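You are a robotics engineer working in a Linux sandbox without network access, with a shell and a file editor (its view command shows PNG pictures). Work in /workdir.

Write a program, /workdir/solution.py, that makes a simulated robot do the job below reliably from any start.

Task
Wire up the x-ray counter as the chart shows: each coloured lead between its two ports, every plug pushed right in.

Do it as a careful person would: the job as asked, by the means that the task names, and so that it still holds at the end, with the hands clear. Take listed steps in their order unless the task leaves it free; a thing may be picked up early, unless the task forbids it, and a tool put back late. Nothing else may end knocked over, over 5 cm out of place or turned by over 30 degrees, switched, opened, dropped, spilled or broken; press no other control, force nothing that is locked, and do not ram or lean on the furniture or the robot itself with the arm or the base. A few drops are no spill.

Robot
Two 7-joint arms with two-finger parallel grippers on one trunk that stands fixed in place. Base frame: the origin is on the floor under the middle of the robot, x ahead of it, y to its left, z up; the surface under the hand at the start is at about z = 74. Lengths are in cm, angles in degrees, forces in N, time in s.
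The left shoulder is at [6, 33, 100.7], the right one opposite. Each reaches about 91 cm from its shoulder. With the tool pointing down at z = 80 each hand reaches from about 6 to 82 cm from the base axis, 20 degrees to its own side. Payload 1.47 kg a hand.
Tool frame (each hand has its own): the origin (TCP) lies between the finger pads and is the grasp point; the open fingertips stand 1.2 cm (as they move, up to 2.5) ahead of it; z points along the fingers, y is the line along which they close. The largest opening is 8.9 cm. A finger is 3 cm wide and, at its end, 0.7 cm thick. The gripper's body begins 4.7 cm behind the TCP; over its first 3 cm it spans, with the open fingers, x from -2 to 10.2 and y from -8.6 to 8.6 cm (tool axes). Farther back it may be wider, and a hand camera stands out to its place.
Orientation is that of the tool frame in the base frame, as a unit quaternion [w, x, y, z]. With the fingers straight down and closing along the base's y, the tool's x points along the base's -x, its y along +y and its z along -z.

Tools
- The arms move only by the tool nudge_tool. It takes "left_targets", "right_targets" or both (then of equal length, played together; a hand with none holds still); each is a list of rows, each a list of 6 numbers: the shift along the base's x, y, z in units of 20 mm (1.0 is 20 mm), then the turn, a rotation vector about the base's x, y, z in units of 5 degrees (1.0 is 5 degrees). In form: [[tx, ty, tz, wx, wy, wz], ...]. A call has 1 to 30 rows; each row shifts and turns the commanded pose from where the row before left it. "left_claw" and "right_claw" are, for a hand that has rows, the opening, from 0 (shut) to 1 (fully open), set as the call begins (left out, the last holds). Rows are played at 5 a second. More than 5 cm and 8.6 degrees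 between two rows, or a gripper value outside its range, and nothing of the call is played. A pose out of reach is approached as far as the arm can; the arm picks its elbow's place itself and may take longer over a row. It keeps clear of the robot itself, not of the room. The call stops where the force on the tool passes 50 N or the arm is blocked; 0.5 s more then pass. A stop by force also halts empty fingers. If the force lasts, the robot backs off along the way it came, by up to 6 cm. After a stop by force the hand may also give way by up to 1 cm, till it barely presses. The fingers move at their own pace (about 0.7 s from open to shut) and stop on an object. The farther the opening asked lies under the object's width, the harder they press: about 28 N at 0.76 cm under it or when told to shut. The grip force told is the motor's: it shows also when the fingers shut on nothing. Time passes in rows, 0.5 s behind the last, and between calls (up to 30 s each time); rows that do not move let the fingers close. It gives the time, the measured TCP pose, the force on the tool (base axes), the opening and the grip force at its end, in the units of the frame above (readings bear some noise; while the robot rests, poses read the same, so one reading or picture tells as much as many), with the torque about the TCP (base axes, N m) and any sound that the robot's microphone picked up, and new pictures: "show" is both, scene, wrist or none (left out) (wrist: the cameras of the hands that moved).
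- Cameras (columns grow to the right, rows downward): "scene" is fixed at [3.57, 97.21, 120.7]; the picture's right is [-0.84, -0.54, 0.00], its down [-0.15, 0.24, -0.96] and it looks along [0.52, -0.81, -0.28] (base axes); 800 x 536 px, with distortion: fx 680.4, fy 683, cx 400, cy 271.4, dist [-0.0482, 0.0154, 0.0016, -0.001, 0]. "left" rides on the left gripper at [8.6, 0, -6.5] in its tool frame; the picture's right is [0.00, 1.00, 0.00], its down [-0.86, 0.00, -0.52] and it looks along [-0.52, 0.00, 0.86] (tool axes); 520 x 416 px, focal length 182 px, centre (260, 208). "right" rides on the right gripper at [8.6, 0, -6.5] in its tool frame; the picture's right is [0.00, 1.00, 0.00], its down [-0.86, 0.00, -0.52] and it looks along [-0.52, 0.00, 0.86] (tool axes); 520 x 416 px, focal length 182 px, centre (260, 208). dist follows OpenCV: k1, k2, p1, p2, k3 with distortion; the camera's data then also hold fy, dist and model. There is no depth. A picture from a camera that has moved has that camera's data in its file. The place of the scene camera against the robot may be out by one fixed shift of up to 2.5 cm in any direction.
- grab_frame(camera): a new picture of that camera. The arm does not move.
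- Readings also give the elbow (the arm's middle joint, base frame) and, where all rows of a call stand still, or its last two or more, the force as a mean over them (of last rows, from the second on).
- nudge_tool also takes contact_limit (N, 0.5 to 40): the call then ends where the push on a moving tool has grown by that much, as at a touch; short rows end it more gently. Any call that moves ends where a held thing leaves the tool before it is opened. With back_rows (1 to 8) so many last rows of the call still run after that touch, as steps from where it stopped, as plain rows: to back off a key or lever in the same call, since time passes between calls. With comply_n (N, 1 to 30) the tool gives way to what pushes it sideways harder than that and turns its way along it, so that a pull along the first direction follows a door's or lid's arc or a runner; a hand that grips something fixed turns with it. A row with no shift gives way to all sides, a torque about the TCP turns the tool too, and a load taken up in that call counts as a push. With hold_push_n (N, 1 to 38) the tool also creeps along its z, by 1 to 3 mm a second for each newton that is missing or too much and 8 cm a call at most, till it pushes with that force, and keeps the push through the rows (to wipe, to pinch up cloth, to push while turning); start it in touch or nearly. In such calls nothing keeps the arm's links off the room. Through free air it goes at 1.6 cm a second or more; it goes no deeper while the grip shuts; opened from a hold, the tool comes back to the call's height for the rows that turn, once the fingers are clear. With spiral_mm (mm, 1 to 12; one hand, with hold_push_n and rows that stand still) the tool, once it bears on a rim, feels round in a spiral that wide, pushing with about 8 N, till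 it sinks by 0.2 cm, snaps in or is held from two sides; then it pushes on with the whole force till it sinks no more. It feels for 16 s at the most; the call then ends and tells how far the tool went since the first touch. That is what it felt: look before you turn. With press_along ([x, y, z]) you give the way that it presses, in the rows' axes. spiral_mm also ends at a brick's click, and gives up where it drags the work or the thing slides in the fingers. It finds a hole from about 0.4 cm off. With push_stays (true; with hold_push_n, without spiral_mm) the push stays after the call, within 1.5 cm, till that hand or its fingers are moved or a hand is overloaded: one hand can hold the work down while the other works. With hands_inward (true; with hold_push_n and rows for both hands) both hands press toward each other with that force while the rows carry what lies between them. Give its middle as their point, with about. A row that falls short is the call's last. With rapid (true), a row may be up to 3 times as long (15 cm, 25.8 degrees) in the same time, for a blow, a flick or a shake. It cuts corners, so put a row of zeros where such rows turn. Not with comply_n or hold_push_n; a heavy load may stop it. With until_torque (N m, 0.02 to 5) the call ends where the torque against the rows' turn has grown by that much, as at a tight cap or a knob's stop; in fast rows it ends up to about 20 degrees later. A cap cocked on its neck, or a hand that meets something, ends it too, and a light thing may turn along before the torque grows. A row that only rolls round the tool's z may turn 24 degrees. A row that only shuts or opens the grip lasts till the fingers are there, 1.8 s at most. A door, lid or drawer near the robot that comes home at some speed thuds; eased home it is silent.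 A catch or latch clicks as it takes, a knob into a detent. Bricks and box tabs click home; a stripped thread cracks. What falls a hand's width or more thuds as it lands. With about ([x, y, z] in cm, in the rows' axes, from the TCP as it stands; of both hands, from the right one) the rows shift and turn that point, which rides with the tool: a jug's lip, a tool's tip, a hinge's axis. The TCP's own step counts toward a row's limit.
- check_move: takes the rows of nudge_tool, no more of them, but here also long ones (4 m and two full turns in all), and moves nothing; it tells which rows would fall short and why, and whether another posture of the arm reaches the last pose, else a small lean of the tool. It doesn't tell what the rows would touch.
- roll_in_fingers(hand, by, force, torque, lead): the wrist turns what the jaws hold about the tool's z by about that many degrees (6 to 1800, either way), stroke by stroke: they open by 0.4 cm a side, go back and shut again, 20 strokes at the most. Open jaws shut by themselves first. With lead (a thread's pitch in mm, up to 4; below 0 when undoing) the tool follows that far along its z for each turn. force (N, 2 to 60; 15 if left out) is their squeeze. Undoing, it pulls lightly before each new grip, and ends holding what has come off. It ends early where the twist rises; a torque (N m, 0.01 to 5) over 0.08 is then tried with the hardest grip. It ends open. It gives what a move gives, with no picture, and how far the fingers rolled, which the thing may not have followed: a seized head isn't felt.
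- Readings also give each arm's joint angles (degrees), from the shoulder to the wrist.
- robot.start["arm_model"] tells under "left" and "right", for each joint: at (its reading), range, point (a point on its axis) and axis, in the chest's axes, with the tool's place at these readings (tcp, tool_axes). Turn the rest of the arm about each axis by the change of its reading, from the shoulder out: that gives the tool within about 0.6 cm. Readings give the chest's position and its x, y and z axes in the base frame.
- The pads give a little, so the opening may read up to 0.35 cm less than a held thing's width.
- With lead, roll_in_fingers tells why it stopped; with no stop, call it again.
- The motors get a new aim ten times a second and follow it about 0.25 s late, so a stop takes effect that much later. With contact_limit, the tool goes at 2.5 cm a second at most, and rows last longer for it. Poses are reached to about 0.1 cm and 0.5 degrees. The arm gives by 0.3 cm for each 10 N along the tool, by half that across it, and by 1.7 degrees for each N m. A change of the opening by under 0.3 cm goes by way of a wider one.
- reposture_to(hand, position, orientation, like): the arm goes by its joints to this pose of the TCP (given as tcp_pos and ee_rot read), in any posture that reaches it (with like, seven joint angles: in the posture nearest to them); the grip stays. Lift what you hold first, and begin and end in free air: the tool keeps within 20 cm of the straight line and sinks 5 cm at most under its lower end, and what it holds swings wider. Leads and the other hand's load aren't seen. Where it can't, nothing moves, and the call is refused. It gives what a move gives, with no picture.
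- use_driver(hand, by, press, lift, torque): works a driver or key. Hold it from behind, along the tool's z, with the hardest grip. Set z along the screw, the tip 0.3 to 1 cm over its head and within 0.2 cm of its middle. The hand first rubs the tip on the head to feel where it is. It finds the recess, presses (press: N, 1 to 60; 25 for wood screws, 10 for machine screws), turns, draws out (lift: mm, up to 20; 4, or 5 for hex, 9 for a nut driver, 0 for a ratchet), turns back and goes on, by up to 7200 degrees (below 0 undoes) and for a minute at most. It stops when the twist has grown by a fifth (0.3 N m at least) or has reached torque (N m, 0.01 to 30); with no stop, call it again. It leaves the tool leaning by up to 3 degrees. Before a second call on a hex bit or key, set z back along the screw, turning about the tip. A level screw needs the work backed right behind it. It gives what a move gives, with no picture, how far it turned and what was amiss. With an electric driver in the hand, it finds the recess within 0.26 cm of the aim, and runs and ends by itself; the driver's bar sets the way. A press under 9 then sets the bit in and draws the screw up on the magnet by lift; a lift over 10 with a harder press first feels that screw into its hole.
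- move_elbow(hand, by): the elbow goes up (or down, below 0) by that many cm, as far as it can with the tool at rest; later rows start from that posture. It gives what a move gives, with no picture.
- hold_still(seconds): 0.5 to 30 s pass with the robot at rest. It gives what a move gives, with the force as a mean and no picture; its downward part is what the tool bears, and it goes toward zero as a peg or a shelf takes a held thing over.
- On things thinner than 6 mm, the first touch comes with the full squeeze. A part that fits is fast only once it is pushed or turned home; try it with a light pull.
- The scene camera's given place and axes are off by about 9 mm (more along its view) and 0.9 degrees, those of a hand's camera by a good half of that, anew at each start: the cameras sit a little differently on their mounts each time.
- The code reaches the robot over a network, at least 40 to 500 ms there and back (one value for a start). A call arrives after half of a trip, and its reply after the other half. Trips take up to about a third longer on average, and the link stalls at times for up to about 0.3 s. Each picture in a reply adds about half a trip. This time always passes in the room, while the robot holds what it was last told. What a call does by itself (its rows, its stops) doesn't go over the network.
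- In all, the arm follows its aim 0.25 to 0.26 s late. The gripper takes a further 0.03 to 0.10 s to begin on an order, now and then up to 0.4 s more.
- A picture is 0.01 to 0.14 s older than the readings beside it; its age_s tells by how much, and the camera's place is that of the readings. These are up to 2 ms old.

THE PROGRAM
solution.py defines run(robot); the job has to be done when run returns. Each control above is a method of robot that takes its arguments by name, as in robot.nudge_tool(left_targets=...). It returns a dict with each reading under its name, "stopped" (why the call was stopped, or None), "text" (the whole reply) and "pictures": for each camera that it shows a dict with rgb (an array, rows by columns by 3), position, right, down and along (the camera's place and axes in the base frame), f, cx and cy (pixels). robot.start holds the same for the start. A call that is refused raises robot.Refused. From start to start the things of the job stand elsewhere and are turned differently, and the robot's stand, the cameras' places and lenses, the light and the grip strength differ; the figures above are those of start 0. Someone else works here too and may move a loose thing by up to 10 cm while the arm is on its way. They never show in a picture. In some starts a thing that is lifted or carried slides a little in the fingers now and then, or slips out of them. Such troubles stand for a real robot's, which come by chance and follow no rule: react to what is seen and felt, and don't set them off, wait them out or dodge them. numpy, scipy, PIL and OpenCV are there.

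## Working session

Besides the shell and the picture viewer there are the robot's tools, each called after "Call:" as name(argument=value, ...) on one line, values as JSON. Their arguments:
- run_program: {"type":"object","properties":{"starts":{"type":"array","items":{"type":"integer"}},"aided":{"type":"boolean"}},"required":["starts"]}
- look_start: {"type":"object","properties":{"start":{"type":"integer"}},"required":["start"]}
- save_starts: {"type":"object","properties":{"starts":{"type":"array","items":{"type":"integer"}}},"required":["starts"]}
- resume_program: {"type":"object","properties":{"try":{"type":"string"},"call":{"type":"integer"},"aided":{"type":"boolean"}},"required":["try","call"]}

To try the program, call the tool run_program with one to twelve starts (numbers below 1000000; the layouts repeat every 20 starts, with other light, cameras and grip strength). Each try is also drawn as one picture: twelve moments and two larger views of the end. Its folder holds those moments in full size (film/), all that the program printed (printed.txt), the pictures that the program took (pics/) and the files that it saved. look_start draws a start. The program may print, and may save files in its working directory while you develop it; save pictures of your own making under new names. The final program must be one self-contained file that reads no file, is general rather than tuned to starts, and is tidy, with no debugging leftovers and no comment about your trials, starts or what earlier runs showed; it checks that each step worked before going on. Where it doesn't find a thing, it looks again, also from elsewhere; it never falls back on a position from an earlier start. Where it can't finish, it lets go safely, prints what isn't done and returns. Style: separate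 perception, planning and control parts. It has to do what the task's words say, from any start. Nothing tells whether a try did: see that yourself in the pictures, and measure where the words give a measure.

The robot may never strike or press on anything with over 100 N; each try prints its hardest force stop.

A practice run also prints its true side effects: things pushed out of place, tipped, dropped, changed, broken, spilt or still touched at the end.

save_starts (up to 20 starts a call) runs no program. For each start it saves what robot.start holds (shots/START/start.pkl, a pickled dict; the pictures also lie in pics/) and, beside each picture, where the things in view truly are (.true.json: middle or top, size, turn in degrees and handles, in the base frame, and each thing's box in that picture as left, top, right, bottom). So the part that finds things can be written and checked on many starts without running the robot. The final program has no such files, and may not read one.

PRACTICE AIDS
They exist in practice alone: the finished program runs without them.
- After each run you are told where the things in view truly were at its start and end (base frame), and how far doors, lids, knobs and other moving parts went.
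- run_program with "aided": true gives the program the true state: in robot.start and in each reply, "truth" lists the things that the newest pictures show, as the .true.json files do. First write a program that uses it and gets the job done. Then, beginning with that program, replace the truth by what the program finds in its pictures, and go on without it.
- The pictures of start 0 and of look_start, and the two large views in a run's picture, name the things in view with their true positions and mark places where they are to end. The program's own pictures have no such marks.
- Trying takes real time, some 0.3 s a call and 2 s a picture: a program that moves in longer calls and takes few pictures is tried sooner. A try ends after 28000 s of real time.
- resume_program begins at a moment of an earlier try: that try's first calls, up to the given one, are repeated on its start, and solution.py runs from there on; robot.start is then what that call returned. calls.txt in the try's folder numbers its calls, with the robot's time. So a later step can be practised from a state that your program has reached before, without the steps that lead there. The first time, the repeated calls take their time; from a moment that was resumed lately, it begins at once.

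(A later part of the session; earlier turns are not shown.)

```bash
cd /workdir; cat src/b_sockets.py
```

```text
# ----------------------------------------------------------------------------------------------
# Perception: cameras
# ----------------------------------------------------------------------------------------------

def tool_pose(reply, hand):
    w, x, y, z = reply[hand + "_ee_rot"]
    return Pose(np.array(reply[hand + "_tcp_pos"], float),
                Rotation.from_quat([x, y, z, w]).as_matrix())


def camera_pose(picture):
    axes = np.array([picture["right"], picture["down"], picture["along"]], float).T
    return Pose(np.array(picture["position"], float), Rotation.from_matrix(axes).as_matrix())


def small_pose(values):
    return Pose(np.array(values[:3]), Rotation.from_rotvec(values[3:], degrees=True).as_matrix())


class Eye:
    """A hand camera: its given place on the hand, and how far it truly sits from that."""

    def __init__(self, reply, hand):
        self.hand = hand
        self.mount = tool_pose(reply, hand).inverse() @ camera_pose(reply["pictures"][hand])
        self.error = np.zeros(6)
        self.neutral = np.zeros(2)


class View:
    """One picture of a hand camera, with the tool's pose at that moment."""

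    def __init__(self, eye, reply):
        picture = reply["pictures"][eye.hand]
        self.eye = eye
        self.rgb = np.asarray(picture["rgb"])[:, :, :3].astype(np.float32)
        self.grey = self.rgb.mean(axis=2)
        self.f = float(picture["f"])
        self.centre = np.array([picture["cx"], picture["cy"]]) - 0.5
        self.tool = Pose(tool_pose(reply, eye.hand).p, camera_pose(picture).R @ eye.mount.R.T)
        self.opening = float(reply[eye.hand + "_gripper_width"])

    def camera(self, error=None):
        return self.tool @ self.eye.mount @ small_pose(self.eye.error if error is None else error)

    def project(self, points, camera=None):
        """Pixels of base-frame points; those behind the camera land far outside the picture."""
        local = (camera or self.camera()).to_local(points)
        depth = local[..., 2:]
        pixels = local[..., :2] / np.maximum(depth, 0.5) * self.f + self.centre
        return np.where(depth > 0.5, pixels, -1e4)

    def rays(self, pixels):
        flat = (np.asarray(pixels, float) - self.centre) / self.f
        return np.concatenate([flat, np.ones_like(flat[..., :1])], axis=-1) @ self.camera().R.T

    def on_level(self, pixels, z):
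        """Where the pixels' rays meet the height z, and the depth there."""
        rays, origin = self.rays(pixels), self.camera().p
        depth = (z - origin[2]) / np.minimum(rays[..., 2], -1e-3)
        return origin + rays * depth[..., None], depth

    def in_picture(self, pixels, margin=0):
        rows, columns = self.grey.shape
        return ((pixels >= margin) & (pixels <= np.array([columns, rows]) - 1 - margin)).all(-1)

    def sample(self, image, points, outside=0.0):
        """An image of this view's size, read at a grid of base-frame points."""
        pixels = self.project(points).astype(np.float32)
        return cv2.remap(image.astype(np.float32), pixels[..., 0], pixels[..., 1],
                         cv2.INTER_LINEAR, borderValue=outside)


# ----------------------------------------------------------------------------------------------
# Perception: board, sockets and calibration
# ----------------------------------------------------------------------------------------------

def find_board(views):
    """A rough pose of the crate, from the front and side edges of the dark, bluish board."""
    step = 0.5
    depth, width = int(15 / step), int((BOARD_Y[1] - BOARD_Y[0]) / step)
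    xs, ys = np.arange(0, 70, step), np.arange(-70, 75, step)
    grid = np.stack([*np.meshgrid(xs, ys, indexing="ij"), np.zeros((len(xs), len(ys)))], axis=-1)
    logs = [np.log(cv2.GaussianBlur(view.rgb, (0, 0), 1.0) + 10.0) for view in views]

    def edge(top, axis, sign):
        """From 0 to 1: how clearly the picture turns bluer and darker along this way."""
        change = sign * (np.roll(top, -2, axis) - np.roll(top, 2, axis))
        return np.clip(np.minimum((change[..., 2] - change[..., 0]) / 0.1, -change[..., 1] / 0.25), 0, 1)

    def along(edges, length, axis):
        return ndimage.uniform_filter1d(edges, length, axis, mode="constant", origin=-(length // 2))

    best = (-np.inf, None)
    for yaw in np.arange(-30.0, 30.1, 1.5):
        frame = level_pose(0, 0, TABLE_Z + BOARD_THICKNESS, yaw)
        score = 0.0
        for view, log in zip(views, logs):
            top = view.sample(log, frame.to_outer(grid), outside=(np.nan,) * 3)
            front, right, left = (np.nan_to_num(edge(top, *way)) for way in ((0, 1), (1, 1), (1, -1)))
            score = score + (3 * along(front, width, 1)[:, :-width] + along(right, depth, 0)[:, :-width]
                             + along(left, depth, 0)[:, width:])
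        score = ndimage.gaussian_filter(score, 1.5)
        i, j = np.unravel_index(score.argmax(), score.shape)
        if score[i, j] > best[0]:
            corner = np.array([xs[i] - BOARD_X[0], ys[j] - BOARD_Y[0], 0.0])
            best = (score[i, j], Pose(frame.to_outer(corner), frame.R))
    return best[1]


SOCKET_STEP = 0.06


def socket_template(blur):
    """A dark hole in a light bush, inside a metal ring."""
    span = np.arange(-18, 19) * SOCKET_STEP
    radius = np.hypot(*np.meshgrid(span, span))
    shade = np.select([radius < 0.3, radius < 0.5, radius < 0.85], [0.15, 1.0, 0.7], 0.95)
    return cv2.GaussianBlur(shade.astype(np.float32), (0, 0), blur / SOCKET_STEP)


def peak_offset(before, at, after):
    return 0.5 * (before - after) / min(before - 2 * at + after, -1e-9)


def spot_sockets(view, panel, y_range, z_reach):
    """Pixels and scores of whatever looks like a socket on a strip of the panel's plane."""
    ys = np.arange(y_range[0] - 1.2, y_range[1] + 1.2, SOCKET_STEP)
    zs = PORT_HEIGHT + np.arange(-z_reach - 1.2, z_reach + 1.2, SOCKET_STEP)
    y, z = np.meshgrid(ys, zs)
    points = panel.to_outer(np.stack([0 * y, y, z], axis=-1))
    strip = view.sample(view.grey, points)
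    inside = view.in_picture(view.project(points), 5)
    distance = np.linalg.norm(points - view.camera().p, axis=-1).min()
    template = socket_template(max(0.06, 0.9 * distance / view.f))
    half = template.shape[0] // 2
    likeness = np.pad(cv2.matchTemplate(strip, template, cv2.TM_CCOEFF_NORMED), half)
    near, wide = (cv2.GaussianBlur(strip, (0, 0), s / SOCKET_STEP) for s in (0.14, 0.3))
    hole = (wide - near) / (wide + 10.0)
    likeness = ndimage.maximum_filter(likeness, 5)
    peaks = (hole == ndimage.maximum_filter(hole, 15)) & (hole > 0.015) & (likeness > 0.55) & inside
    found = []
    for i, j in zip(*np.nonzero(peaks)):
        place = [0.0, ys[j] + SOCKET_STEP * peak_offset(*hole[i, j - 1:j + 2]),
                 zs[i] + SOCKET_STEP * peak_offset(*hole[i - 1:i + 2, j])]
        found.append((view.project(panel.to_outer(place)), float(likeness[i, j])))
    return found


def match_ports(view, name, guess, reach):
    """Finds a unit within `reach` of its guessed pose by the spacing of its sockets.

    Returns its pose and the pixel of each port that is seen, or None.
    """
    ports = ports_of(name)
    offsets = np.array([PORTS[port][1] for port in ports])
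    spots = spot_sockets(view, guess, (offsets.min() - reach, offsets.max() + reach), reach)
    if len(spots) < 2:
        return None
    pixels, scores = np.array([s[0] for s in spots]), np.array([s[1] for s in spots])
    places = view.on_level(pixels, guess.p[2] + PORT_HEIGHT)[0]
    best = (0.0, None)
    for a, b in itertools.permutations(range(len(spots)), 2):
        yaw = bearing(places[a] - places[b]) - 90.0
        if abs(wrap(yaw - guess.yaw)) > 20.0:
            continue
        for m, n in itertools.combinations(range(len(ports)), 2):
            scale = np.linalg.norm(places[a] - places[b]) / (offsets[m] - offsets[n])
            if abs(scale - 1.0) > 0.07:
                continue
            left = (places[a] - places[b]) / (offsets[m] - offsets[n])
            origin = places[a] - offsets[m] * left
            away = np.linalg.norm((origin - guess.p)[:2])
            misses = np.linalg.norm(origin + offsets[:, None, None] * left - places, axis=-1)
            seen = np.nonzero(misses.min(axis=1) < 0.45)[0]
            which = misses.argmin(axis=1)[seen]
            score = scores[which].sum() - 0.02 * away - misses[seen, which].mean()
            if away < reach + 1.0 and len(seen) >= min(5, len(ports)) and score > best[0]:
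                best = (score, (level_pose(*origin[:2], guess.p[2], yaw),
                                {ports[k]: pixels[w] for k, w in zip(seen, which)}))
    return best[1]


def track_ports(view, rig, ports, reach):
    """The pixel of each of these ports that shows within `reach` of where it is expected."""
    sightings = {}
    for port in ports:
        pose, offset = rig.port(port), PORTS[port][1]
        if unit(pose.p - view.camera().p) @ pose.axis < 0.4:
            continue
        spots = spot_sockets(view, rig.units[PORTS[port][0]], (offset - reach, offset + reach), reach)
        if spots:
            sightings[port] = max(spots, key=lambda spot: spot[1])[0]
    return sightings


def calibrate(eye, rig, sightings):
    """Fits the camera's place on the hand and both units to sockets seen from several poses.

    `sightings` lists (view, {port: pixel}). Returns the rig and the median miss in pixels.
    """
    def unpack(v):
        return Rig({"crate": level_pose(v[7], v[8], v[6], v[9]),
                    "detector": level_pose(v[10], v[11], v[6], v[12])})

    def misses(v):
        trial = unpack(v)
        return np.concatenate([
            (view.project([trial.port(port).p for port in seen], view.camera(v[:6]))
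             - list(seen.values())).ravel() for view, seen in sightings if seen])

    def cost(v):
        priors = [v[:3] / 0.6, v[3:6] / 0.7, (v[6:] - first[6:]) / 5.0, [(v[12] - v[9]) / 3.0]]
        return np.concatenate([misses(v), 0.25 * np.concatenate(priors)])

    crate, detector = rig.crate, rig.units["detector"]
    first = np.r_[eye.error, rig.board_z, crate.p[:2], crate.yaw, detector.p[:2], detector.yaw]
    fit = least_squares(cost, first, loss="soft_l1", f_scale=0.4).x
    eye.error = fit[:6]
    return unpack(fit), float(np.median(np.abs(misses(fit))))
```

```bash
cd /workdir; cat src/c_plugs.py
```

```text
# ----------------------------------------------------------------------------------------------
# Perception: plugs
# ----------------------------------------------------------------------------------------------

# Typical (log red/green, log blue/green) of each lead, counted from that of the board.
CHROMA = {"red": (1.1, -0.15), "green": (-0.8, -0.62), "blue": (-0.33, 0.55), "yellow": (0.25, -1.3)}
# Profiles (distance behind the shoulder, radius) of a plug's barrel, boot and cable as they show.
COLOURED_PIECES = (((0.8, 0.65), (2.67, 0.65), (2.82, 0.52)),
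                   ((2.8, 0.4), (4.0, 0.28)),
                   ((4.0, 0.21), (6.5, 0.21)))
COLLAR = ((0.0, 0.62), (0.8, 0.62))
SWELL = 0.3  # pixels by which blur widens a coloured outline
CABLE_SWING = ((4.9, 0.6), (7.0, 1.2))
BARREL_MIDDLE = (COLLAR_END + BARREL_END) / 2
RING = np.stack([np.cos(np.radians(np.arange(0, 360, 15))), np.sin(np.radians(np.arange(0, 360, 15)))], 1)
NORMALS = np.stack([np.cos(np.radians(np.arange(0, 360, 10))), np.sin(np.radians(np.arange(0, 360, 10)))])


def chroma(rgb):
    log = np.log(cv2.GaussianBlur(rgb, (0, 0), 0.6) + 6.0)
    return np.stack([log[..., 0] - log[..., 1], log[..., 2] - log[..., 1]], axis=-1)


def board_chroma(view, crate):
    x, y = np.meshgrid(np.arange(-18, -3, 0.5), np.arange(-10, 25, 0.5))
    samples = view.sample(chroma(view.rgb), crate.to_outer(np.stack([x, y, 0 * x], -1)), (np.nan,) * 2)
    return np.nanmedian(samples.reshape(-1, 2), axis=0)


def colour_strengths(tint):
    """For each lead colour: about 1 where the tint is that colour, 0 where it is grey or another."""
    ways = np.array([CHROMA[colour] for colour in COLOURS], np.float32)
    lengths = np.linalg.norm(ways, axis=1)
    along = tint @ (ways / lengths[:, None]).T
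    nearest = along.argmax(axis=-1)
    return {colour: np.where(nearest == k, along[..., k] / lengths[k], 0.0).astype(np.float32)
            for k, colour in enumerate(COLOURS)}


class ColourView(View):
    """A view that also knows which pixels show a lead and which show the hand's own fingers."""

    def __init__(self, eye, reply):
        super().__init__(eye, reply)
        self.strength = colour_strengths(chroma(self.rgb) - eye.neutral)
        self.hand = np.zeros(self.grey.shape, np.uint8)
        for part in finger_parts(self.opening) + body_parts()[:1]:
            pixels = np.clip(self.project(self.tool.to_outer(part)), -2000, 2000)
            if (pixels > -2000).all():
                cv2.fillConvexPoly(self.hand, cv2.convexHull(np.round(pixels).astype(np.int32)), 1)

    def leads(self, colours=COLOURS):
        return np.any([self.strength[colour] > 0.55 for colour in colours], axis=0)


def piece_distance(view, camera, plug, pixels, profile):
    """Signed pixel distance from the outline of a convex piece; `profile` lists (setback, radius)."""
    points = np.vstack([np.c_[np.full(len(RING), -setback), radius * RING] for setback, radius in profile])
    outline = view.project(plug.to_outer(points), camera)
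    way = outline[-len(RING):].mean(axis=0) - outline[:len(RING)].mean(axis=0)
    normals = turn("z", bearing(way))[:2, :2] @ NORMALS
    return (pixels @ normals - (outline @ normals).max(axis=0)).max(axis=1)


class Silhouette:
    """The coloured pixels round a plug in one view, to be compared with those of a plug's pose."""

    def __init__(self, view, colour, plug, whole=False):
        self.view, self.camera = view, view.camera()
        middle = plug.to_outer([-BARREL_MIDDLE, 0, 0])
        centre = view.project(middle)
        self.scale = view.f / max(self.camera.to_local(middle)[2], 3.0)
        reach = int(2.5 * self.scale)
        offsets = np.stack(np.meshgrid(*[np.arange(-reach, reach + 1, 1 + reach // 45)] * 2), -1).reshape(-1, 2)
        pixels = np.round(centre).astype(int) + offsets[np.linalg.norm(offsets, axis=1) <= reach]
        pixels = pixels[view.in_picture(pixels)]
        others = ndimage.binary_dilation(view.leads([c for c in COLOURS if c != colour]))
        pixels = pixels[~(others | (view.hand > 0))[pixels[:, 1], pixels[:, 0]]]
        if not whole and len(pixels):
            cable = piece_distance(view, self.camera, plug, pixels, CABLE_SWING)
            pixels = pixels[(cable > 0) & (self.distance(plug, pixels) < 0.45 * self.scale)]
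        self.pixels = pixels.astype(float)
        strength = view.strength[colour][pixels[:, 1], pixels[:, 0]]
        full = np.median(strength[strength > 0.5]) if (strength > 0.5).any() else 1.0
        self.seen = np.clip((strength / full - 0.15) / 0.5, 0, 1)

    def distance(self, plug, pixels):
        def piece(profile):
            return piece_distance(self.view, self.camera, plug, pixels, profile)

        distance = np.min([piece(profile) for profile in COLOURED_PIECES], axis=0)
        if plug.to_local(self.camera.p)[0] > -COLLAR_END:
            distance = np.maximum(distance, -piece(COLLAR))
        return distance

    def misses(self, plug, swell=SWELL):
        if not len(self.pixels):
            return np.zeros(0)
        return 0.5 - 0.5 * np.tanh(self.distance(plug, self.pixels) - swell) - self.seen

    def agreement(self, plug):
        """Overlap over union of the seen and the expected outline; 0 if too little is in view."""
        expected = self.misses(plug) + self.seen
        if expected.sum() < 1.2 * self.scale ** 2:
            return 0.0
        return float(np.minimum(expected, self.seen).sum() / np.maximum(expected, self.seen).sum())


def plug_at(middle, yaw, pitch=0.0):
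    axes = attitude(yaw, pitch)
    return Pose(np.asarray(middle, float) + BARREL_MIDDLE * axes[:, 0], axes)


def barrel_middle(plug):
    return plug.to_outer([-BARREL_MIDDLE, 0.0, 0.0])


def fit_outline(views, colour, build, first, sigmas, rounds=2):
    """Fits the values from which `build` makes a plug's pose, each held near `first` by its sigma.

    Returns the pose and its agreement with each view.
    """
    first, sigmas = np.r_[first, SWELL], np.r_[sigmas, 0.3]
    values = first
    for _ in range(rounds):
        shapes = [Silhouette(view, colour, build(values)) for view in views]

        def cost(v):
            return np.concatenate([*(shape.misses(build(v), v[-1]) for shape in shapes),
                                   0.5 * (v - first) / sigmas])

        values = least_squares(cost, values, loss="soft_l1", f_scale=0.5, x_scale=np.minimum(sigmas, 5),
                               max_nfev=15, ftol=1e-4).x
    return build(values), [shape.agreement(build(values)) for shape in shapes]


def fit_plug(views, colour, guess, flat):
    """A plug's pose from its outline: lying flat at the guess's height, or freely in space."""
    middle = barrel_middle(guess)
    if flat:
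        return fit_outline(views, colour, lambda v: plug_at([v[0], v[1], middle[2]], v[2]),
                           [*middle[:2], guess.yaw], [2.0, 2.0, 30.0])
    return fit_outline(views, colour, lambda v: plug_at(v[:3], v[3], v[4]),
                       [*middle, guess.yaw, guess.pitch], [2.0, 2.0, 1.0, 30.0, 10.0])


def find_loose_plugs(view, rig, colour, seated):
    """Poses and agreements of the plugs of this colour that lie in view, the best first.

    `seated` lists the ports in which this colour is plugged.
    """
    mask = (view.strength[colour] > 0.55) & (view.hand == 0)
    for port in seated:
        rim = rig.port(port).to_outer(corners((0.0, -3.2), (-0.9, 0.9), (-0.9, 0.9)))
        hull = cv2.convexHull(np.round(np.clip(view.project(rim), -2000, 2000)).astype(np.int32))
        mask &= cv2.fillConvexPoly(np.zeros_like(view.hand), hull, 1) == 0
    mask |= small_gaps(mask)
    rows, columns = np.indices(mask.shape)
    places, depth = view.on_level(np.stack([columns, rows], axis=-1), rig.board_z + PLUG_RADIUS)
    local = rig.crate.to_local(places)
    in_reach = (local[..., 0] > -30) & (local[..., 0] < 8) & (local[..., 1] > -42) & (local[..., 1] < 66)
    radius = ndimage.distance_transform_edt(mask) * depth / view.f
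    labels, count = ndimage.label((radius > 0.42) & in_reach & (depth < 60))
    found = []
    for label in range(1, count + 1):
        blob = (labels == label) & (radius > 0.85 * radius[labels == label].max())
        if not 0.5 < radius[blob].max() < 1.5:
            continue
        pixel = [columns[blob].mean(), rows[blob].mean()]
        middle = view.on_level(pixel, rig.floor_z(places[blob].mean(axis=0)) + PLUG_RADIUS)[0]
        shape = Silhouette(view, colour, plug_at(middle, 0.0), whole=True)
        yaws = np.arange(0.0, 360.0, 15.0)
        yaw = yaws[np.argmax([shape.agreement(plug_at(middle, yaw)) for yaw in yaws])]
        fits = [fit_plug([view], colour, plug_at(middle, yaw + flip), flat=True)[0] for flip in (0, 180)]
        plug = max(fits, key=shape.agreement)
        if shape.agreement(plug) > 0.5 and all(
                np.linalg.norm(barrel_middle(plug) - barrel_middle(other)) > 1.0 for other, _ in found):
            found.append((plug, shape.agreement(plug)))
    return sorted(found, key=lambda item: -item[1])


def small_gaps(mask):
    """The pinholes that highlights leave in a mask."""
    labels, _ = ndimage.label(~mask)
    return (np.bincount(labels.ravel()) < 25)[labels] & ~mask


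def fit_held_plug(view, colour, grip):
    """How the plug sits in the fingers, starting from `grip`, and how well that fits the view."""
    def build(v):
        return view.tool @ Grip(*v[:3]).plug_in_tool.shifted([0.0, v[3], 0.0])

    plug, (agreement,) = fit_outline([view], colour, build, [grip.setback, grip.height, grip.tilt, 0.0],
                                     [0.3, 0.15, 5.0, 0.1], rounds=3)
    return Grip.between(view.tool, plug), agreement


def lead_cover(view, plug, xs, ys, z, colours=COLOURS):
    """Square centimetres of lead that show on a level patch, given in the plug's level frame."""
    step = 0.1
    x, y = np.meshgrid(np.arange(*xs, step), np.arange(*ys, step))
    points = level_pose(*plug.p[:2], z, plug.yaw).to_outer(np.stack([x, y, 0 * x], axis=-1))
    return float(view.sample(view.leads(colours), points).sum() * step ** 2)
```

```bash
cd /workdir; cat src/d_plan.py
```

```text
# ----------------------------------------------------------------------------------------------
# Planning: room for the hand
# ----------------------------------------------------------------------------------------------

# Boxes (x range, y range, z range) in each unit's frame: housings, knobs, the board's handles.
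SOLIDS = {
    "crate": [((0, 14), (-18, 18), (0, 16)),
              *(((-1.2, 0), (y - 1.1, y + 1.1), (9.9, 12.1)) for y in (12.75, 4.25, -4.25)),
              *(((-8.2, 2.2), (y - 0.8, y + 0.8), (0, 2.0)) for y in (44.5, -26.5))],
    "detector": [((0, 13), (-4.5, 4.5), (0, 10.6)), ((-1, 13), (-6, 6), (0, 1.0))],
}
SIDE = {"left": 1.0, "right": -1.0}
TRAVEL_HEIGHT = 10.5  # of the TCP over the board: the fingers then pass over every lead
GRIP_TILT, GRIP_SETBACK = 16.0, 2.6
FLOOR_GAP = 0.07


def surface_points(part, spacing):
    points = []
    for a, b, c in part[ConvexHull(part).simplices]:
        n = int(np.ceil(max(np.linalg.norm(b - a), np.linalg.norm(c - a), np.linalg.norm(c - b)) / spacing))
        points += [a + (b - a) * i / n + (c - a) * j / n for i in range(n + 1) for j in range(n + 1 - i)]
    cells = np.unique(np.round(np.array(points) / spacing), axis=0, return_index=True)[1]
    return np.vstack([part, np.array(points)[cells]])


@functools.lru_cache(maxsize=None)
def body_points():
    return np.vstack([surface_points(part, 1.1) for part in body_parts()])


@functools.lru_cache(maxsize=None)
def hand_points(opening):
    return np.vstack([body_points(), *(surface_points(part, 0.7) for part in finger_parts(opening))])


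def plug_points(colour, grip):
    ring = np.c_[np.zeros(len(RING)), PLUG_RADIUS * RING][::3]
    points = np.vstack([ring, ring - [BARREL_END, 0, 0], [[PIN_LENGTH[colour], 0, 0]]])
    return grip.plug_in_tool.to_outer(points)


class Room:
    """What the hand must keep clear of: the units, their knobs, the handles and seated plugs."""

    def __init__(self, rig, seated_ports):
        self.rig = rig
        self.boxes = {name: list(boxes) for name, boxes in SOLIDS.items()}
        for port in seated_ports:
            name, y = PORTS[port]
            self.boxes[name].append(((-5.5, 0), (y - 0.7, y + 0.7), (PORT_HEIGHT - 0.7, PORT_HEIGHT + 0.7)))

    def clearance(self, tool, points):
        least = np.inf
        for name, boxes in self.boxes.items():
            local = (self.rig.units[name].inverse() @ tool).to_outer(points)[:, None]
            boxes = np.array(boxes)
            gaps = np.maximum(boxes[..., 0] - local, local - boxes[..., 1])
            distance = np.linalg.norm(np.maximum(gaps, 0), axis=-1) + np.minimum(gaps.max(axis=-1), 0)
            least = min(least, distance.min())
        return float(least)


def wrist_angles(hand, pose):
    """Yaw, tilt and roll of the tool, the yaw counted within the turn that this wrist allows."""
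    yaw, roll, pitch = Rotation.from_matrix(pose.R @ tool_attitude(0).T).as_euler("ZXY", degrees=True)
    middle = 110.0 * SIDE[hand]
    return np.array([middle + wrap(yaw - middle), -pitch, roll])


def between(hand, start, goal, step, angle):
    """Poses on the straight way from start (left out) to goal, at most a step and an angle apart."""
    first, last = wrist_angles(hand, start), wrist_angles(hand, goal)
    count = max(1, int(np.ceil(np.linalg.norm(goal.p - start.p) / step)),
                int(np.ceil(1.1 * np.linalg.norm(last - first) / angle)))
    return [Pose(start.p + (goal.p - start.p) * k / count, tool_attitude(*(first + (last - first) * k / count)))
            for k in range(1, count + 1)]


def plan_route(room, hand, start, goal, points):
    """Waypoints to the goal: straight if there is room, else by way of the front or over the top."""
    crate = room.rig.crate

    def out(pose, distance):
        return pose.shifted(crate.axis * min(0.0, -distance - crate.to_local(pose.p)[0]))

    def up(pose):
        return pose.shifted(UP * max(0.0, room.rig.board_z + 22.0 - pose.p[2]))

    def spare(route):
        """The least room on the way, less a margin that narrows near tight ends."""
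        least = np.inf
        for a, b in zip([start] + route, route):
            for pose in between(hand, a, b, 1.5, 7.0):
                margin = min(1.5, *(gap - 0.1 + 0.15 * np.linalg.norm(pose.p - end.p) for end, gap in ends))
                least = min(least, room.clearance(pose, points) - margin)
        return least

    ends = [(pose, room.clearance(pose, points)) for pose in (start, goal)]
    routes = [[goal], [out(goal, 10), goal], [out(start, 11), out(goal, 11), goal],
              [out(start, 14), out(goal, 14), goal], [up(start), up(goal), goal],
              [out(start, 12), up(out(start, 12)), up(out(goal, 12)), out(goal, 12), goal]]
    spares = []
    for route in routes:
        spares.append(spare(route))
        if spares[-1] >= 0:
            return route
    return routes[int(np.argmax(spares))]


def aim_camera(eye, target, distance, yaw, tilt, roll=0.0, aside=26.0):
    """The tool's pose that sees the target `aside` degrees from the fingers' direction."""
    axes = tool_attitude(yaw, tilt, roll)
    sight = axes @ np.array([-np.sin(np.radians(aside)), 0.0, np.cos(np.radians(aside))])
    return Pose(target - distance * sight - axes @ eye.mount.p, axes)


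def survey_poses(eye, crate, y):
    """Views of the panels from several sides, from which the camera's true place follows."""
    side, target = SIDE[eye.hand], crate.to_outer([0.0, y, PORT_HEIGHT])
    return [aim_camera(eye, target, distance, crate.yaw + side * yaw, tilt, side * roll)
            for distance, yaw, tilt, roll in ((28, 0, 22, 0), (20, -15, 39, 20), (21, 30, 34, -20), (25, 0, 8, 0))]


def parking_pose(hand, crate, work_y):
    """Over its own end of the board, out of the way of the other hand, which works at `work_y`."""
    y = max(44.0, work_y + 30.0) if hand == "left" else -26.0
    crowded = abs(y - work_y) < 27.0
    return Pose(crate.to_outer([-22.0 if crowded else -15.0, y, 34.0 if crowded else 23.0]),
                tool_attitude(crate.yaw + 30.0 * SIDE[hand]))


def top_view_pose(room, eye, plug, opening):
    """A pose from which the camera looks nearly straight down on the plug."""
    middle, outward = barrel_middle(plug), -room.rig.crate.axis
    across = plug.R[:, 1] * np.sign(plug.R[:, 1] @ outward + 1e-6)
    poses = [aim_camera(eye, middle + 2.5 * across + back * outward, height, plug.yaw, 0.0, aside=0.0)
             for height, back in ((17, 0), (17, 2), (17, 4), (18, 7), (22, 4), (28, 0))]
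    return next((pose for pose in poses if room.clearance(pose, hand_points(opening)) > 1.0), poses[-1])


def choose_hand(plug, crate):
    """The hand whose wrist can turn from the plug's direction to that of the ports."""
    yaw = wrap(plug.yaw - crate.yaw)
    if 20.0 < abs(yaw) < 150.0:
        return "left" if yaw > 0 else "right"
    return "left" if crate.to_local(plug.p)[1] > 5.0 else "right"


# ----------------------------------------------------------------------------------------------
# Planning: grasps
# ----------------------------------------------------------------------------------------------

@dataclass(frozen=True)
class Grasp:
    tool: Pose
    opening: float
    grip: Grip
    cost: float

    def lifted(self, height):
        """The pose from which the fingers come down beside the plug."""
        return self.tool.shifted(height * unit(self.tool.R @ self.grip.plug_in_tool.R[:, 2]))

    @property
    def fit_to_plug_in(self):
        return self.grip.bite > 0.38 and self.grip.tilt > 13.5 and 2.4 < self.grip.setback < 2.9


def grasp_pose(plug, floor, setback, tilt, roll, opening, gap):
    """The tool's pose round the plug, as deep as the floor lets the open fingers go."""
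    frame = Pose(plug.p, plug.R @ turn("x", roll))
    deepest = Grip(setback, 0.0, tilt).bite - 0.66
    tool = frame @ Grip(setback, deepest, tilt).tool_in_plug
    lowest = tool.to_outer(np.vstack(finger_parts(opening)))[:, 2].min()
    return tool.shifted(frame.R[:, 2] * max(0.0, floor + gap - lowest) / frame.R[2, 2])


def plan_grasp(room, colour, plug, view):
    """The best grasp of a loose plug that touches no unit and catches no other lead, or None."""
    floor = room.rig.floor_z(barrel_middle(plug))
    away = 1.0 if plug.R[:, 1] @ room.rig.crate.axis > 0 else -1.0
    others = [other for other in COLOURS if other != colour]
    options = []
    for setback, opening, gap in itertools.product((GRIP_SETBACK, 2.0, 1.4, 3.2), (2.5, 2.0), (FLOOR_GAP, 0.48)):
        reach = opening / 2 + FINGER_THICKNESS + 0.1
        under = (-setback - 1.0, -setback + 0.7)
        caught = lead_cover(view, plug, (-setback - 1.0, -setback + 2.2), (-0.5, 0.5), plug.p[2] + 0.7, others)
        if gap == FLOOR_GAP:
            caught += sum(lead_cover(view, plug, under, ys, floor + CABLE_RADIUS)
                          for ys in ((-reach, -0.95), (0.95, reach)))
        for tilt, roll in itertools.product((GRIP_TILT, 24.0, 32.0, 6.0), (0, 3, 5, 8, 12, 17, 22, -5, -12)):
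            tool = grasp_pose(plug, floor, setback, tilt, away * roll, opening, gap)
            grasp = Grasp(tool, opening, Grip.between(tool, plug), 0.0)
            cost = (10.0 * caught + 3.0 * (not grasp.fit_to_plug_in) - 3.0 * grasp.grip.bite + 0.02 * abs(roll)
                    + 0.04 * abs(tilt - GRIP_TILT) + 0.3 * abs(setback - GRIP_SETBACK) - 0.4 * opening)
            if grasp.grip.bite > 0.1:
                options.append(replace(grasp, cost=cost))
    for grasp in sorted(options, key=lambda option: option.cost):
        points = hand_points(grasp.opening)
        if (grasp.tool.to_outer(body_points())[:, 2].min() > floor + 2.0
                and all(room.clearance(grasp.lifted(h), points) > 0.35 for h in (0.0, 1.5, 3.0))):
            return grasp
    return None


def rise_pose(room, pose, points):
    """Where to go from a low pose to reach the travelling height: up, and outward if need be."""
    rise = UP * max(0.0, room.rig.board_z + TRAVEL_HEIGHT - pose.p[2])
    start = min(room.clearance(pose, points), 0.8) - 0.1

    def spare(goal):
        return min(room.clearance(pose.shifted((goal.p - pose.p) * k / 6), points) for k in range(1, 7))

    goals = [pose.shifted(rise - outward * room.rig.crate.axis) for outward in (0.0, 1.0, 2.0, 3.5, 6.0)]
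    return next((goal for goal in goals if spare(goal) >= start), max(goals, key=spare))


def plugging_pose(port, grip, gap):
    """The tool's pose with the plug in line with the port and its shoulder `gap` short of it."""
    return (port @ grip.tool_in_plug).shifted(-gap * port.axis)
```

```bash
cd /workdir; cat src/e_control.py; cat dev/tail.py dev/x1.py dev/build.sh; cat tmp/lib.py
```

```text
# ----------------------------------------------------------------------------------------------
# Control: one arm
# ----------------------------------------------------------------------------------------------

STILL = [0.0] * 6
NARROW = 2.5  # the opening with which an empty hand travels


class Hitch(Exception):
    """A step did not work; the job looks again and retries."""


def row_between(a, b):
    spin = Rotation.from_matrix(b.R @ a.R.T).as_rotvec(degrees=True)
    return [float(value) for value in (*(b.p - a.p) / 2.0, *spin / 5.0)]


class Arm:
    """Moves one hand and keeps its latest readings, its camera and its own measure of the rig."""

    def __init__(self, robot, hand):
        self.robot, self.hand = robot, hand
        self.reply = robot.start
        self.eye = Eye(robot.start, hand)
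        self.rig = None
        self.load = None  # colour and grip of the plug in the fingers

    @property
    def pose(self):
        return tool_pose(self.reply, self.hand)

    @property
    def opening(self):
        return float(self.reply[self.hand + "_gripper_width"])

    @property
    def force(self):
        return np.array(self.reply.get(self.hand + "_mean force", self.reply[self.hand + "_ft_force"]))

    @property
    def points(self):
        points = hand_points(round(self.opening * 4) / 4)
        return points if self.load is None else np.vstack([points, plug_points(*self.load)])

    def heard(self, sound):
        return any(line.startswith("heard") and sound in line for line in self.reply["text"].splitlines())

    def play(self, rows, opening=None, look=False, **options):
        """Plays the rows. Returns why they were stopped, or None."""
        if opening is not None:
            options[self.hand + "_claw"] = float(np.clip(opening / FULL_OPENING, 0.0, 1.0))
        for first in range(0, len(rows), 30):
            show = "wrist" if look and first + 30 >= len(rows) else "none"
            self.reply = self.robot.nudge_tool(**{self.hand + "_targets": rows[first:first + 30]},
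                                               show=show, **options)
            if self.reply["stopped"]:
                break
        return self.reply["stopped"]

    def rows_along(self, waypoints, step):
        rows, last = [], self.pose
        for waypoint in waypoints:
            if np.abs(row_between(last, waypoint)).max() > 0.005:
                for pose in between(self.hand, last, waypoint, step, min(8.0, 2.4 * step)):
                    rows.append(row_between(last, pose))
                    last = pose
                rows.append(STILL)
        return rows + [STILL]

    def move(self, *waypoints, step=4.0, opening=None, look=False):
        """Goes through free air; with `look`, returns the view from the last waypoint."""
        stopped = self.play(self.rows_along(waypoints, step) + [STILL] * look, opening, look)
        if stopped:
            raise Hitch(f"the {self.hand} hand was stopped: {stopped}")
        if np.linalg.norm(self.pose.p - waypoints[-1].p) > 1.5:
            raise Hitch(f"the {self.hand} hand fell short of its goal")
        return ColourView(self.eye, self.reply) if look else None

    def look(self):
        self.play([STILL], look=True)
        return ColourView(self.eye, self.reply)

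    def line_up(self, goal, free_axis, tolerance=0.06):
        """Corrects the pose until it is right across `free_axis`; along it, less care is taken."""
        for _ in range(5):
            error = goal.p - self.pose.p
            along = error @ free_axis
            turned = 5.0 * np.linalg.norm(row_between(self.pose, goal)[3:])
            if np.linalg.norm(error - along * free_axis) < tolerance and abs(along) < 0.3 and turned < 1.0:
                break
            self.move(goal, step=1.5)
            tolerance += 0.015

    def feel_to(self, goal, limit):
        """Goes slowly to the goal or to the first touch. Returns whether it touched."""
        return bool(self.play(self.rows_along([goal], 0.3), contact_limit=limit))

    def set_opening(self, opening):
        self.play([STILL] * 2, opening)

    def keep_elbow_in(self):
        """Raises an elbow that leans outward, so that the arm stays within the shoulders' width."""
        if SIDE[self.hand] * self.reply[self.hand + "_elbow"][1] > 37.0:
            self.reply = self.robot.move_elbow(hand=self.hand, by=6.0)


# ----------------------------------------------------------------------------------------------
# Control: the job
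# ----------------------------------------------------------------------------------------------

WIRING = {"red": ["DETECTOR HV", "HV SUPPLY OUT"], "green": ["DETECTOR SIGNAL", "AMPLIFIER IN"],
          "blue": ["ANALYSER IN", "AMPLIFIER OUT"], "yellow": ["ANALYSER OUT", "COUNTER IN"]}
HELD_WIDTH = (1.05, 1.56)


class Job:
    def __init__(self, robot):
        self.robot = robot
        self.arms = {hand: Arm(robot, hand) for hand in HANDS}
        self.wiring = WIRING
        self.seated = {}  # port: colour
        self.loose = {colour: [] for colour in COLOURS}  # last seen poses of the loose plugs

    # Moving about

    def room(self, arm):
        return Room(arm.rig, self.seated)

    def rise(self, arm):
        if arm.pose.p[2] < arm.rig.board_z + TRAVEL_HEIGHT - 0.5:
            arm.move(rise_pose(self.room(arm), arm.pose, arm.points), step=2.0)

    def travel(self, arm, goal, *onward, look=False, opening=None):
        """Takes the hand over the leads and round the units to the goal, then straight onward."""
        self.rise(arm)
        route = plan_route(self.room(arm), arm.hand, arm.pose, goal, arm.points)
        return arm.move(*route, *onward, step=2.5 if arm.load else 4.0, look=look, opening=opening)

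    def park(self, arm, work_y):
        goal = parking_pose(arm.hand, arm.rig.crate, work_y)
        if np.linalg.norm(goal.p - arm.pose.p) > 3.0:
            self.travel(arm, goal, opening=NARROW)
            arm.keep_elbow_in()

    def take_turn(self, hand, *places):
        """Parks the other hand clear of these places, and returns this one's arm."""
        arm, other = self.arms[hand], self.arms[HANDS[1 - HANDS.index(hand)]]
        ys = [arm.rig.crate.to_local(place)[1] for place in places]
        self.park(other, min(ys) if hand == "left" else max(ys))
        return arm

    # Looking

    def survey(self, arm):
        """Finds both units, calibrates this hand's camera on their sockets, and notes the plugs."""
        y = 13.0 if arm.hand == "left" else 0.0
        self.take_turn(arm.hand, arm.rig.crate.to_outer([0, y, 0]))
        view = self.travel(arm, survey_poses(arm.eye, arm.rig.crate, y)[0], look=True, opening=NARROW)
        crate = match_ports(view, "crate", arm.rig.crate, 4.0)
        detector = crate and match_ports(view, "detector", crate[0] @ level_pose(0, 30, 0, 0), 4.0)
        if not detector:
            raise Hitch("the sockets were not found")
        arm.rig = Rig({"crate": crate[0], "detector": detector[0]})
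        arm.eye.neutral = board_chroma(view, arm.rig.crate)
        sightings = [(view, {**crate[1], **detector[1]})]
        for pose in survey_poses(arm.eye, arm.rig.crate, y)[1:]:
            view = self.travel(arm, pose, look=True)
            sightings.append((view, track_ports(view, arm.rig, PORTS, 1.2)))
            arm.rig, miss = calibrate(arm.eye, arm.rig, sightings)
        if miss > 0.5:
            raise Hitch("the sockets' places do not agree between the views")
        self.note_plugs(arm, self.travel(arm, self.overview_pose(arm, y + 8.0 * SIDE[arm.hand]), look=True))

    def overview_pose(self, arm, y):
        crate = arm.rig.crate
        return aim_camera(arm.eye, crate.to_outer([-14.0, y, 0.0]), 29.0, crate.yaw, -10.0, aside=10.0)

    def ports_filled(self, colour):
        return [port for port, seated in self.seated.items() if seated == colour]

    def note_plugs(self, arm, view, colours=COLOURS):
        """Updates the places of the loose plugs; returns those of the last colour that are seen."""
        for colour in colours:
            count = 2 - len(self.ports_filled(colour))
            seen = [plug for plug, _ in find_loose_plugs(view, arm.rig, colour, self.ports_filled(colour))][:count]
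            known = list(self.loose[colour])
            for plug in seen:
                nearest = min(known, key=lambda other: np.linalg.norm(other.p - plug.p), default=None)
                if nearest is not None and np.linalg.norm(nearest.p - plug.p) < 15.0:
                    known = [other for other in known if other is not nearest]
            self.loose[colour] = (seen + known)[:count]
        return seen

    # Handling a plug

    def pick_up(self, arm, colour, plug):
        """Looks closely at a loose plug, grasps it and lifts it. Returns the grasp."""
        room = self.room(arm)
        top = self.travel(arm, top_view_pose(room, arm.eye, plug, NARROW), look=True, opening=NARROW)
        seen = self.note_plugs(arm, top, [colour])
        found = min(seen, key=lambda other: np.linalg.norm(other.p - plug.p), default=None)
        if found is None or np.linalg.norm(found.p - plug.p) > 6.0:
            raise Hitch(f"the {colour} plug is not where it was")
        grasp = plan_grasp(room, colour, found, top)
        if grasp is None:
            raise Hitch(f"no room to grasp the {colour} plug")
        hover = grasp.lifted(3.0)
        near = self.travel(arm, rise_pose(room, hover, arm.points), hover, look=True, opening=grasp.opening)
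        plug, agreements = fit_plug([top, near], colour, found, flat=False)
        if min(agreements) < 0.65:
            raise Hitch(f"the {colour} plug has moved")
        floor = arm.rig.floor_z(barrel_middle(plug))
        if abs(plug.pitch) < 4.0 and barrel_middle(plug)[2] < floor + PLUG_RADIUS + 0.15:
            plug = fit_plug([top, near], colour, found, flat=True)[0]
        grasp = plan_grasp(room, colour, plug, top) or grasp
        arm.move(grasp.lifted(1.3), step=1.5, opening=grasp.opening)
        arm.line_up(grasp.lifted(1.3), UP, 0.12)
        arm.feel_to(grasp.tool, 4.0)
        arm.set_opening(0.0)
        if not HELD_WIDTH[0] < arm.opening < HELD_WIDTH[1]:
            raise Hitch(f"the fingers did not shut on the {colour} plug alone")
        arm.load = (colour, Grip.between(arm.pose, plug))
        self.loose[colour] = [other for other in self.loose[colour] if other is not found]
        arm.move(grasp.lifted(2.0), step=1.0, look=True)
        return replace(grasp, grip=arm.load[1])

    def put_down(self, arm, plug):
        """Lays the held plug down at this pose and lets go."""
        colour, grip = arm.load
        goal = plug @ grip.tool_in_plug
        self.travel(arm, rise_pose(self.room(arm), goal, arm.points), goal.shifted(1.0 * UP))
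        arm.feel_to(goal.shifted(-0.2 * UP), 3.0)
        self.let_go(arm)
        self.loose[colour].append(plug)

    def let_go(self, arm):
        arm.set_opening(NARROW)
        arm.load = None

    def refind_port(self, arm, view, port):
        """Corrects the unit's place along its panel and in height by the sockets now in view."""
        name = PORTS[port][0]
        panel, camera = arm.rig.units[name], view.camera()
        shifts = []
        for seen, pixel in track_ports(view, arm.rig, [p for p in ports_of(name) if p not in self.seated], 0.8).items():
            ray, centre = view.rays(pixel), arm.rig.port(seen).p
            shifts.append((abs(PORTS[seen][1] - PORTS[port][1]), camera.p + ray * (centre[2] - camera.p[2]) / ray[2] - centre))
        if not shifts:
            raise Hitch(f"{port} is not where it was")
        shift = np.median([shift for _, shift in sorted(shifts, key=lambda item: item[0])[:3]], axis=0)
        arm.rig.units[name] = panel.shifted(shift)

    def plug_in(self, arm, port):
        """Carries the held plug to the port and pushes it home."""
        colour, grip = arm.load
        pin = PIN_LENGTH[colour]
        ready = plugging_pose(arm.rig.port(port), grip, pin + 2.0)
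        view = self.travel(arm, rise_pose(self.room(arm), ready, arm.points), ready, look=True)
        self.refind_port(arm, view, port)
        socket = arm.rig.port(port)
        arm.line_up(plugging_pose(socket, grip, pin + 0.6), socket.axis)
        way = [float(value) for value in socket.axis]
        arm.play([STILL] * int(10 + 3 * pin), hold_push_n=20, press_along=way)
        if not arm.heard("snap"):
            arm.play([STILL] * 10, hold_push_n=26, press_along=way)
        snapped = arm.heard("snap")
        self.ease_off(arm, socket.axis)
        arm.look()
        self.let_go(arm)
        if not snapped:
            raise Hitch(f"the {colour} plug did not snap into {port}")
        self.seated[port] = colour
        arm.move(arm.pose.shifted(-1.0 * socket.axis + 3.0 * UP), step=1.0, look=True)

    def ease_off(self, arm, way):
        """Draws back until the hand no longer pushes."""
        for _ in range(3):
            push = -arm.force @ way
            if push < 4.0:
                break
            arm.play([[float(value) for value in (*(-way * push / 22.0 / 4.0), 0, 0, 0)]] * 2 + [STILL] * 3)

    # The whole job

    def find_rig(self):
        crate = find_board([View(arm.eye, self.robot.start) for arm in self.arms.values()])
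        for arm in self.arms.values():
            arm.rig = Rig({"crate": crate, "detector": crate @ level_pose(0, 30, 0, 0)})
        self.arms["right"].keep_elbow_in()
        for hand in ("right", "left"):
            self.survey(self.arms[hand])


import pickle as _pk, time as _time
np.set_printoptions(precision=2, suppress=True, linewidth=200)
_S = {'n': 0, 'job': None}
def _note(*a):
    with open('log.txt', 'a') as f: print(*a, file=f)
def _loc(arm, pose):
    l = arm.rig.crate.inverse() @ pose
    return f"({l.p[0]:.2f},{l.p[1]:.2f},{l.p[2]:.2f}) y{l.yaw:.0f} p{l.pitch:.1f}"
def _save(name, reply, arm=None):
    d = dict(reply); d['pictures'] = {c: {**p, 'rgb': cv2.imencode('.png', np.asarray(p['rgb']))[1]} for c, p in reply.get('pictures', {}).items()}
    if arm is not None and arm.rig is not None:
        d['dbg'] = dict(hand=arm.hand, error=arm.eye.error, neutral=arm.eye.neutral, mount=(arm.eye.mount.p, arm.eye.mount.R),
                        rig={k: (u.p, u.R) for k, u in arm.rig.units.items()}, seated=dict(_S['job'].seated),
                        load=arm.load and (arm.load[0], arm.load[1].setback, arm.load[1].height, arm.load[1].tilt))
    _pk.dump(d, open(name + '.pkl', 'wb'))
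_play = Arm.play
def _play2(self, rows, opening=None, look=False, **o):
    r = _play(self, rows, opening, look, **o); l = self.reply; h = self.hand; _S['n'] += 1
    ex = [x[:110] for x in l['text'].split('\n') if not x.startswith(('left_', 'right_', 'clock', 'chest', 'left joints', 'right joints', 'stops so far', 'hardest press'))]
    tag = ''
    if l.get('pictures'): tag = f"PIC {_S['n']:03d}"; _save(f"v{_S['n']:03d}", l, self)
    a = wrist_angles(h, self.pose); p = self.rig.crate.to_local(self.pose.p) if self.rig else self.pose.p
    _note(f"  {_S['n']:3d} t{l['clock']:6.1f} {h[0]} n{len(rows):2d} p{p} a{np.round(a,1)} F{np.round(self.force,1)} w{self.opening:.2f} g{l[h+'_gripper_force']:.0f} ey{l[h+'_elbow'][1]:.0f}", {k: v for k, v in o.items() if k != 'press_along'} or '', tag, ex or '')
    if l.get('pictures') and 'truth' in l and self.load:
        T = [t for t in l['truth'] if t['name'] == self.load[0] + ' plug']
        if T:
            P = self.pose @ self.load[1].plug_in_tool; c = P.to_outer([PIN_LENGTH[self.load[0]] / 2 - 2, 0, 0])
            t = min(T, key=lambda t: np.linalg.norm(t['centre'] - c))
            _note('        truth-believed', t['centre'] - c, 'tilt', t['tilt'], 'believed pitch', round(P.pitch, 1))
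    return r
Arm.play = _play2
def _trace(owner, name, show):
    f = getattr(owner, name) if not isinstance(owner, dict) else owner[name]
    def g(*a, **k):
        try: r = f(*a, **k)
        except Hitch as e:
            _note('!!', name, 'HITCH', e); raise
        m = show(r, *a, **k)
        if m: _note('#', name, m)
        return r
    if isinstance(owner, dict): owner[name] = g
    else: setattr(owner, name, g)
_G = globals()
def _arm(v): return _S['job'].arms[v.eye.hand]
_trace(_G, 'calibrate', lambda r, eye, *a: f"{eye.hand} {eye.error} miss {r[1]:.2f} {r[0].crate.p} {r[0].crate.yaw:.2f}")
_trace(_G, 'find_loose_plugs', lambda r, v, rig, c, *a: r and c + ' ' + '; '.join(f"{_loc(_arm(v), p)} {s:.2f}" for p, s in r))
_trace(_G, 'fit_plug', lambda r, vs, c, g, flat: len(vs) > 1 and f"{c} flat={flat} {_loc(_arm(vs[0]), r[0])} {np.array(r[1])}")
_trace(_G, 'plan_grasp', lambda r, *a, **k: f"open {r.opening} sb {r.grip.setback:.2f} h {r.grip.height:.2f} tilt {r.grip.tilt:.1f} bite {r.grip.bite:.2f} roll {wrist_angles('left', r.tool)[2]:.0f} cost {r.cost:.2f}" if r else 'none')
_trace(_G, 'fit_held_plug', lambda r, *a: f"{r[0].setback:.2f} {r[0].height:.2f} {r[0].tilt:.1f} agree {r[1]:.2f}")
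_trace(Job, 'refind_port', lambda r, job, arm, view, port: f"{port} {arm.rig.port(port).p}")
def _scene(job, name):
    _save(name, job.robot.grab_frame(camera='scene'))
_init = Job.__init__
def _init2(self, robot):
    _init(self, robot); _S['job'] = self
Job.__init__ = _init2

def run(robot):
    t0=_time.time()
    job = Job(robot)
    job.find_rig()
    def end(c, side, arm): return max(job.loose[c], key=lambda p: side * p.p[1])
    try:
        p = end('red', 1, None); arm = job.take_turn('left', p.p)
        job.pick_up(arm, 'red', p)
        job.put_down(arm, p.shifted(arm.rig.crate.R[:, 1] * 17 - UP * 0.8))
        job.rise(arm)
        job.note_plugs(arm, job.travel(arm, job.overview_pose(arm, 25), look=True))
    except Hitch as e: print('drag', e)
    for k, (c, side) in enumerate([('yellow', 1), ('blue', 1), ('green', -1), ('blue', -1), ('yellow', -1), ('red', -1), ('red', 1), ('green', 1)]):
        port = WIRING[c][0 if side > 0 else 1]
        for attempt in range(2):
            _note('=====', c, side, port)
            try:
                if not job.loose[c]: raise Hitch('no plug known')
                p = end(c, side, None); h = choose_hand(p, job.arms['left'].rig.crate)
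                arm = job.take_turn(h, p.p, job.arms[h].rig.port(port).p)
                job.pick_up(arm, c, p)
                job.plug_in(arm, port)
                print(c, port, 'ok', arm.reply['clock'])
            except Hitch as e:
                print(c, port, e); job.let_go(arm)
            job.note_plugs(arm, job.travel(arm, job.overview_pose(arm, 9 + 9 * SIDE[arm.hand]), look=True))
            if port in job.seated: break
    for a in job.arms.values(): job.park(a, 9)
    print('real', _time.time() - t0)
#!/bin/sh
cd /workdir; cat src/a_geometry.py src/b_sockets.py src/c_plugs.py src/d_plan.py src/e_control.py "$@" > solution.py; python -m py_compile solution.py
import pickle,sys,json,time,glob,os
for _n in ['a_geometry','b_sockets','c_plugs','d_plan','e_control']:
    if os.path.exists(f'/workdir/src/{_n}.py'): exec(compile(open(f'/workdir/src/{_n}.py').read(),f'/workdir/src/{_n}.py','exec'))
np.set_printoptions(precision=2,suppress=True,linewidth=200)
def load(p): return pickle.load(open(p,'rb'))
def draw_plug(im,view,plug,z=1,col=(255,255,255)):
    for f,r in [((COLLAR_END,.7),(BARREL_END,.7)),((BARREL_END,.4),(BOOT_END,.28))]:
        pts=np.vstack([np.c_[np.full(len(RING),-s),rad*RING] for s,rad in (f,r)])
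        px=np.clip((view.project(plug.to_outer(pts))+.5)*z-.5,-3000,3000)
        cv2.polylines(im,[cv2.convexHull(np.round(px*16).astype(np.int32))],True,col,1,cv2.LINE_AA,4)
def bgr(view,z=1): return cv2.resize(view.rgb[:,:,::-1].astype(np.uint8),None,fx=z,fy=z,interpolation=cv2.INTER_CUBIC)
def sheet(ims,cols,name='tmp/a.png'):
    ims=list(ims)
    while len(ims)%cols: ims.append(ims[0]*0)
    cv2.imwrite(name,np.vstack([np.hstack(ims[i:i+cols]) for i in range(0,len(ims),cols)]))
def calib007(s,h):
    d=load(f'shots/{s}/start.pkl'); eye=Eye(d,h); g=find_board([View(Eye(d,h),d) for h in HANDS])
    V=[View(eye,load(f'runs/007_start{s}/{h}{i}.pkl')) for i in range(4)]
    m=match_ports(V[0],'crate',g,4); m2=match_ports(V[0],'detector',m[0]@level_pose(0,30,0,0),4)
    rig=Rig({'crate':m[0],'detector':m2[0]}); S=[(V[0],{**m[1],**m2[1]})]
    for v in V[1:]:
        S.append((v,track_ports(v,rig,PORTS,1.2))); rig,e=calibrate(eye,rig,S)
    eye.neutral=board_chroma(V[0],rig.crate)
    return eye,rig
```

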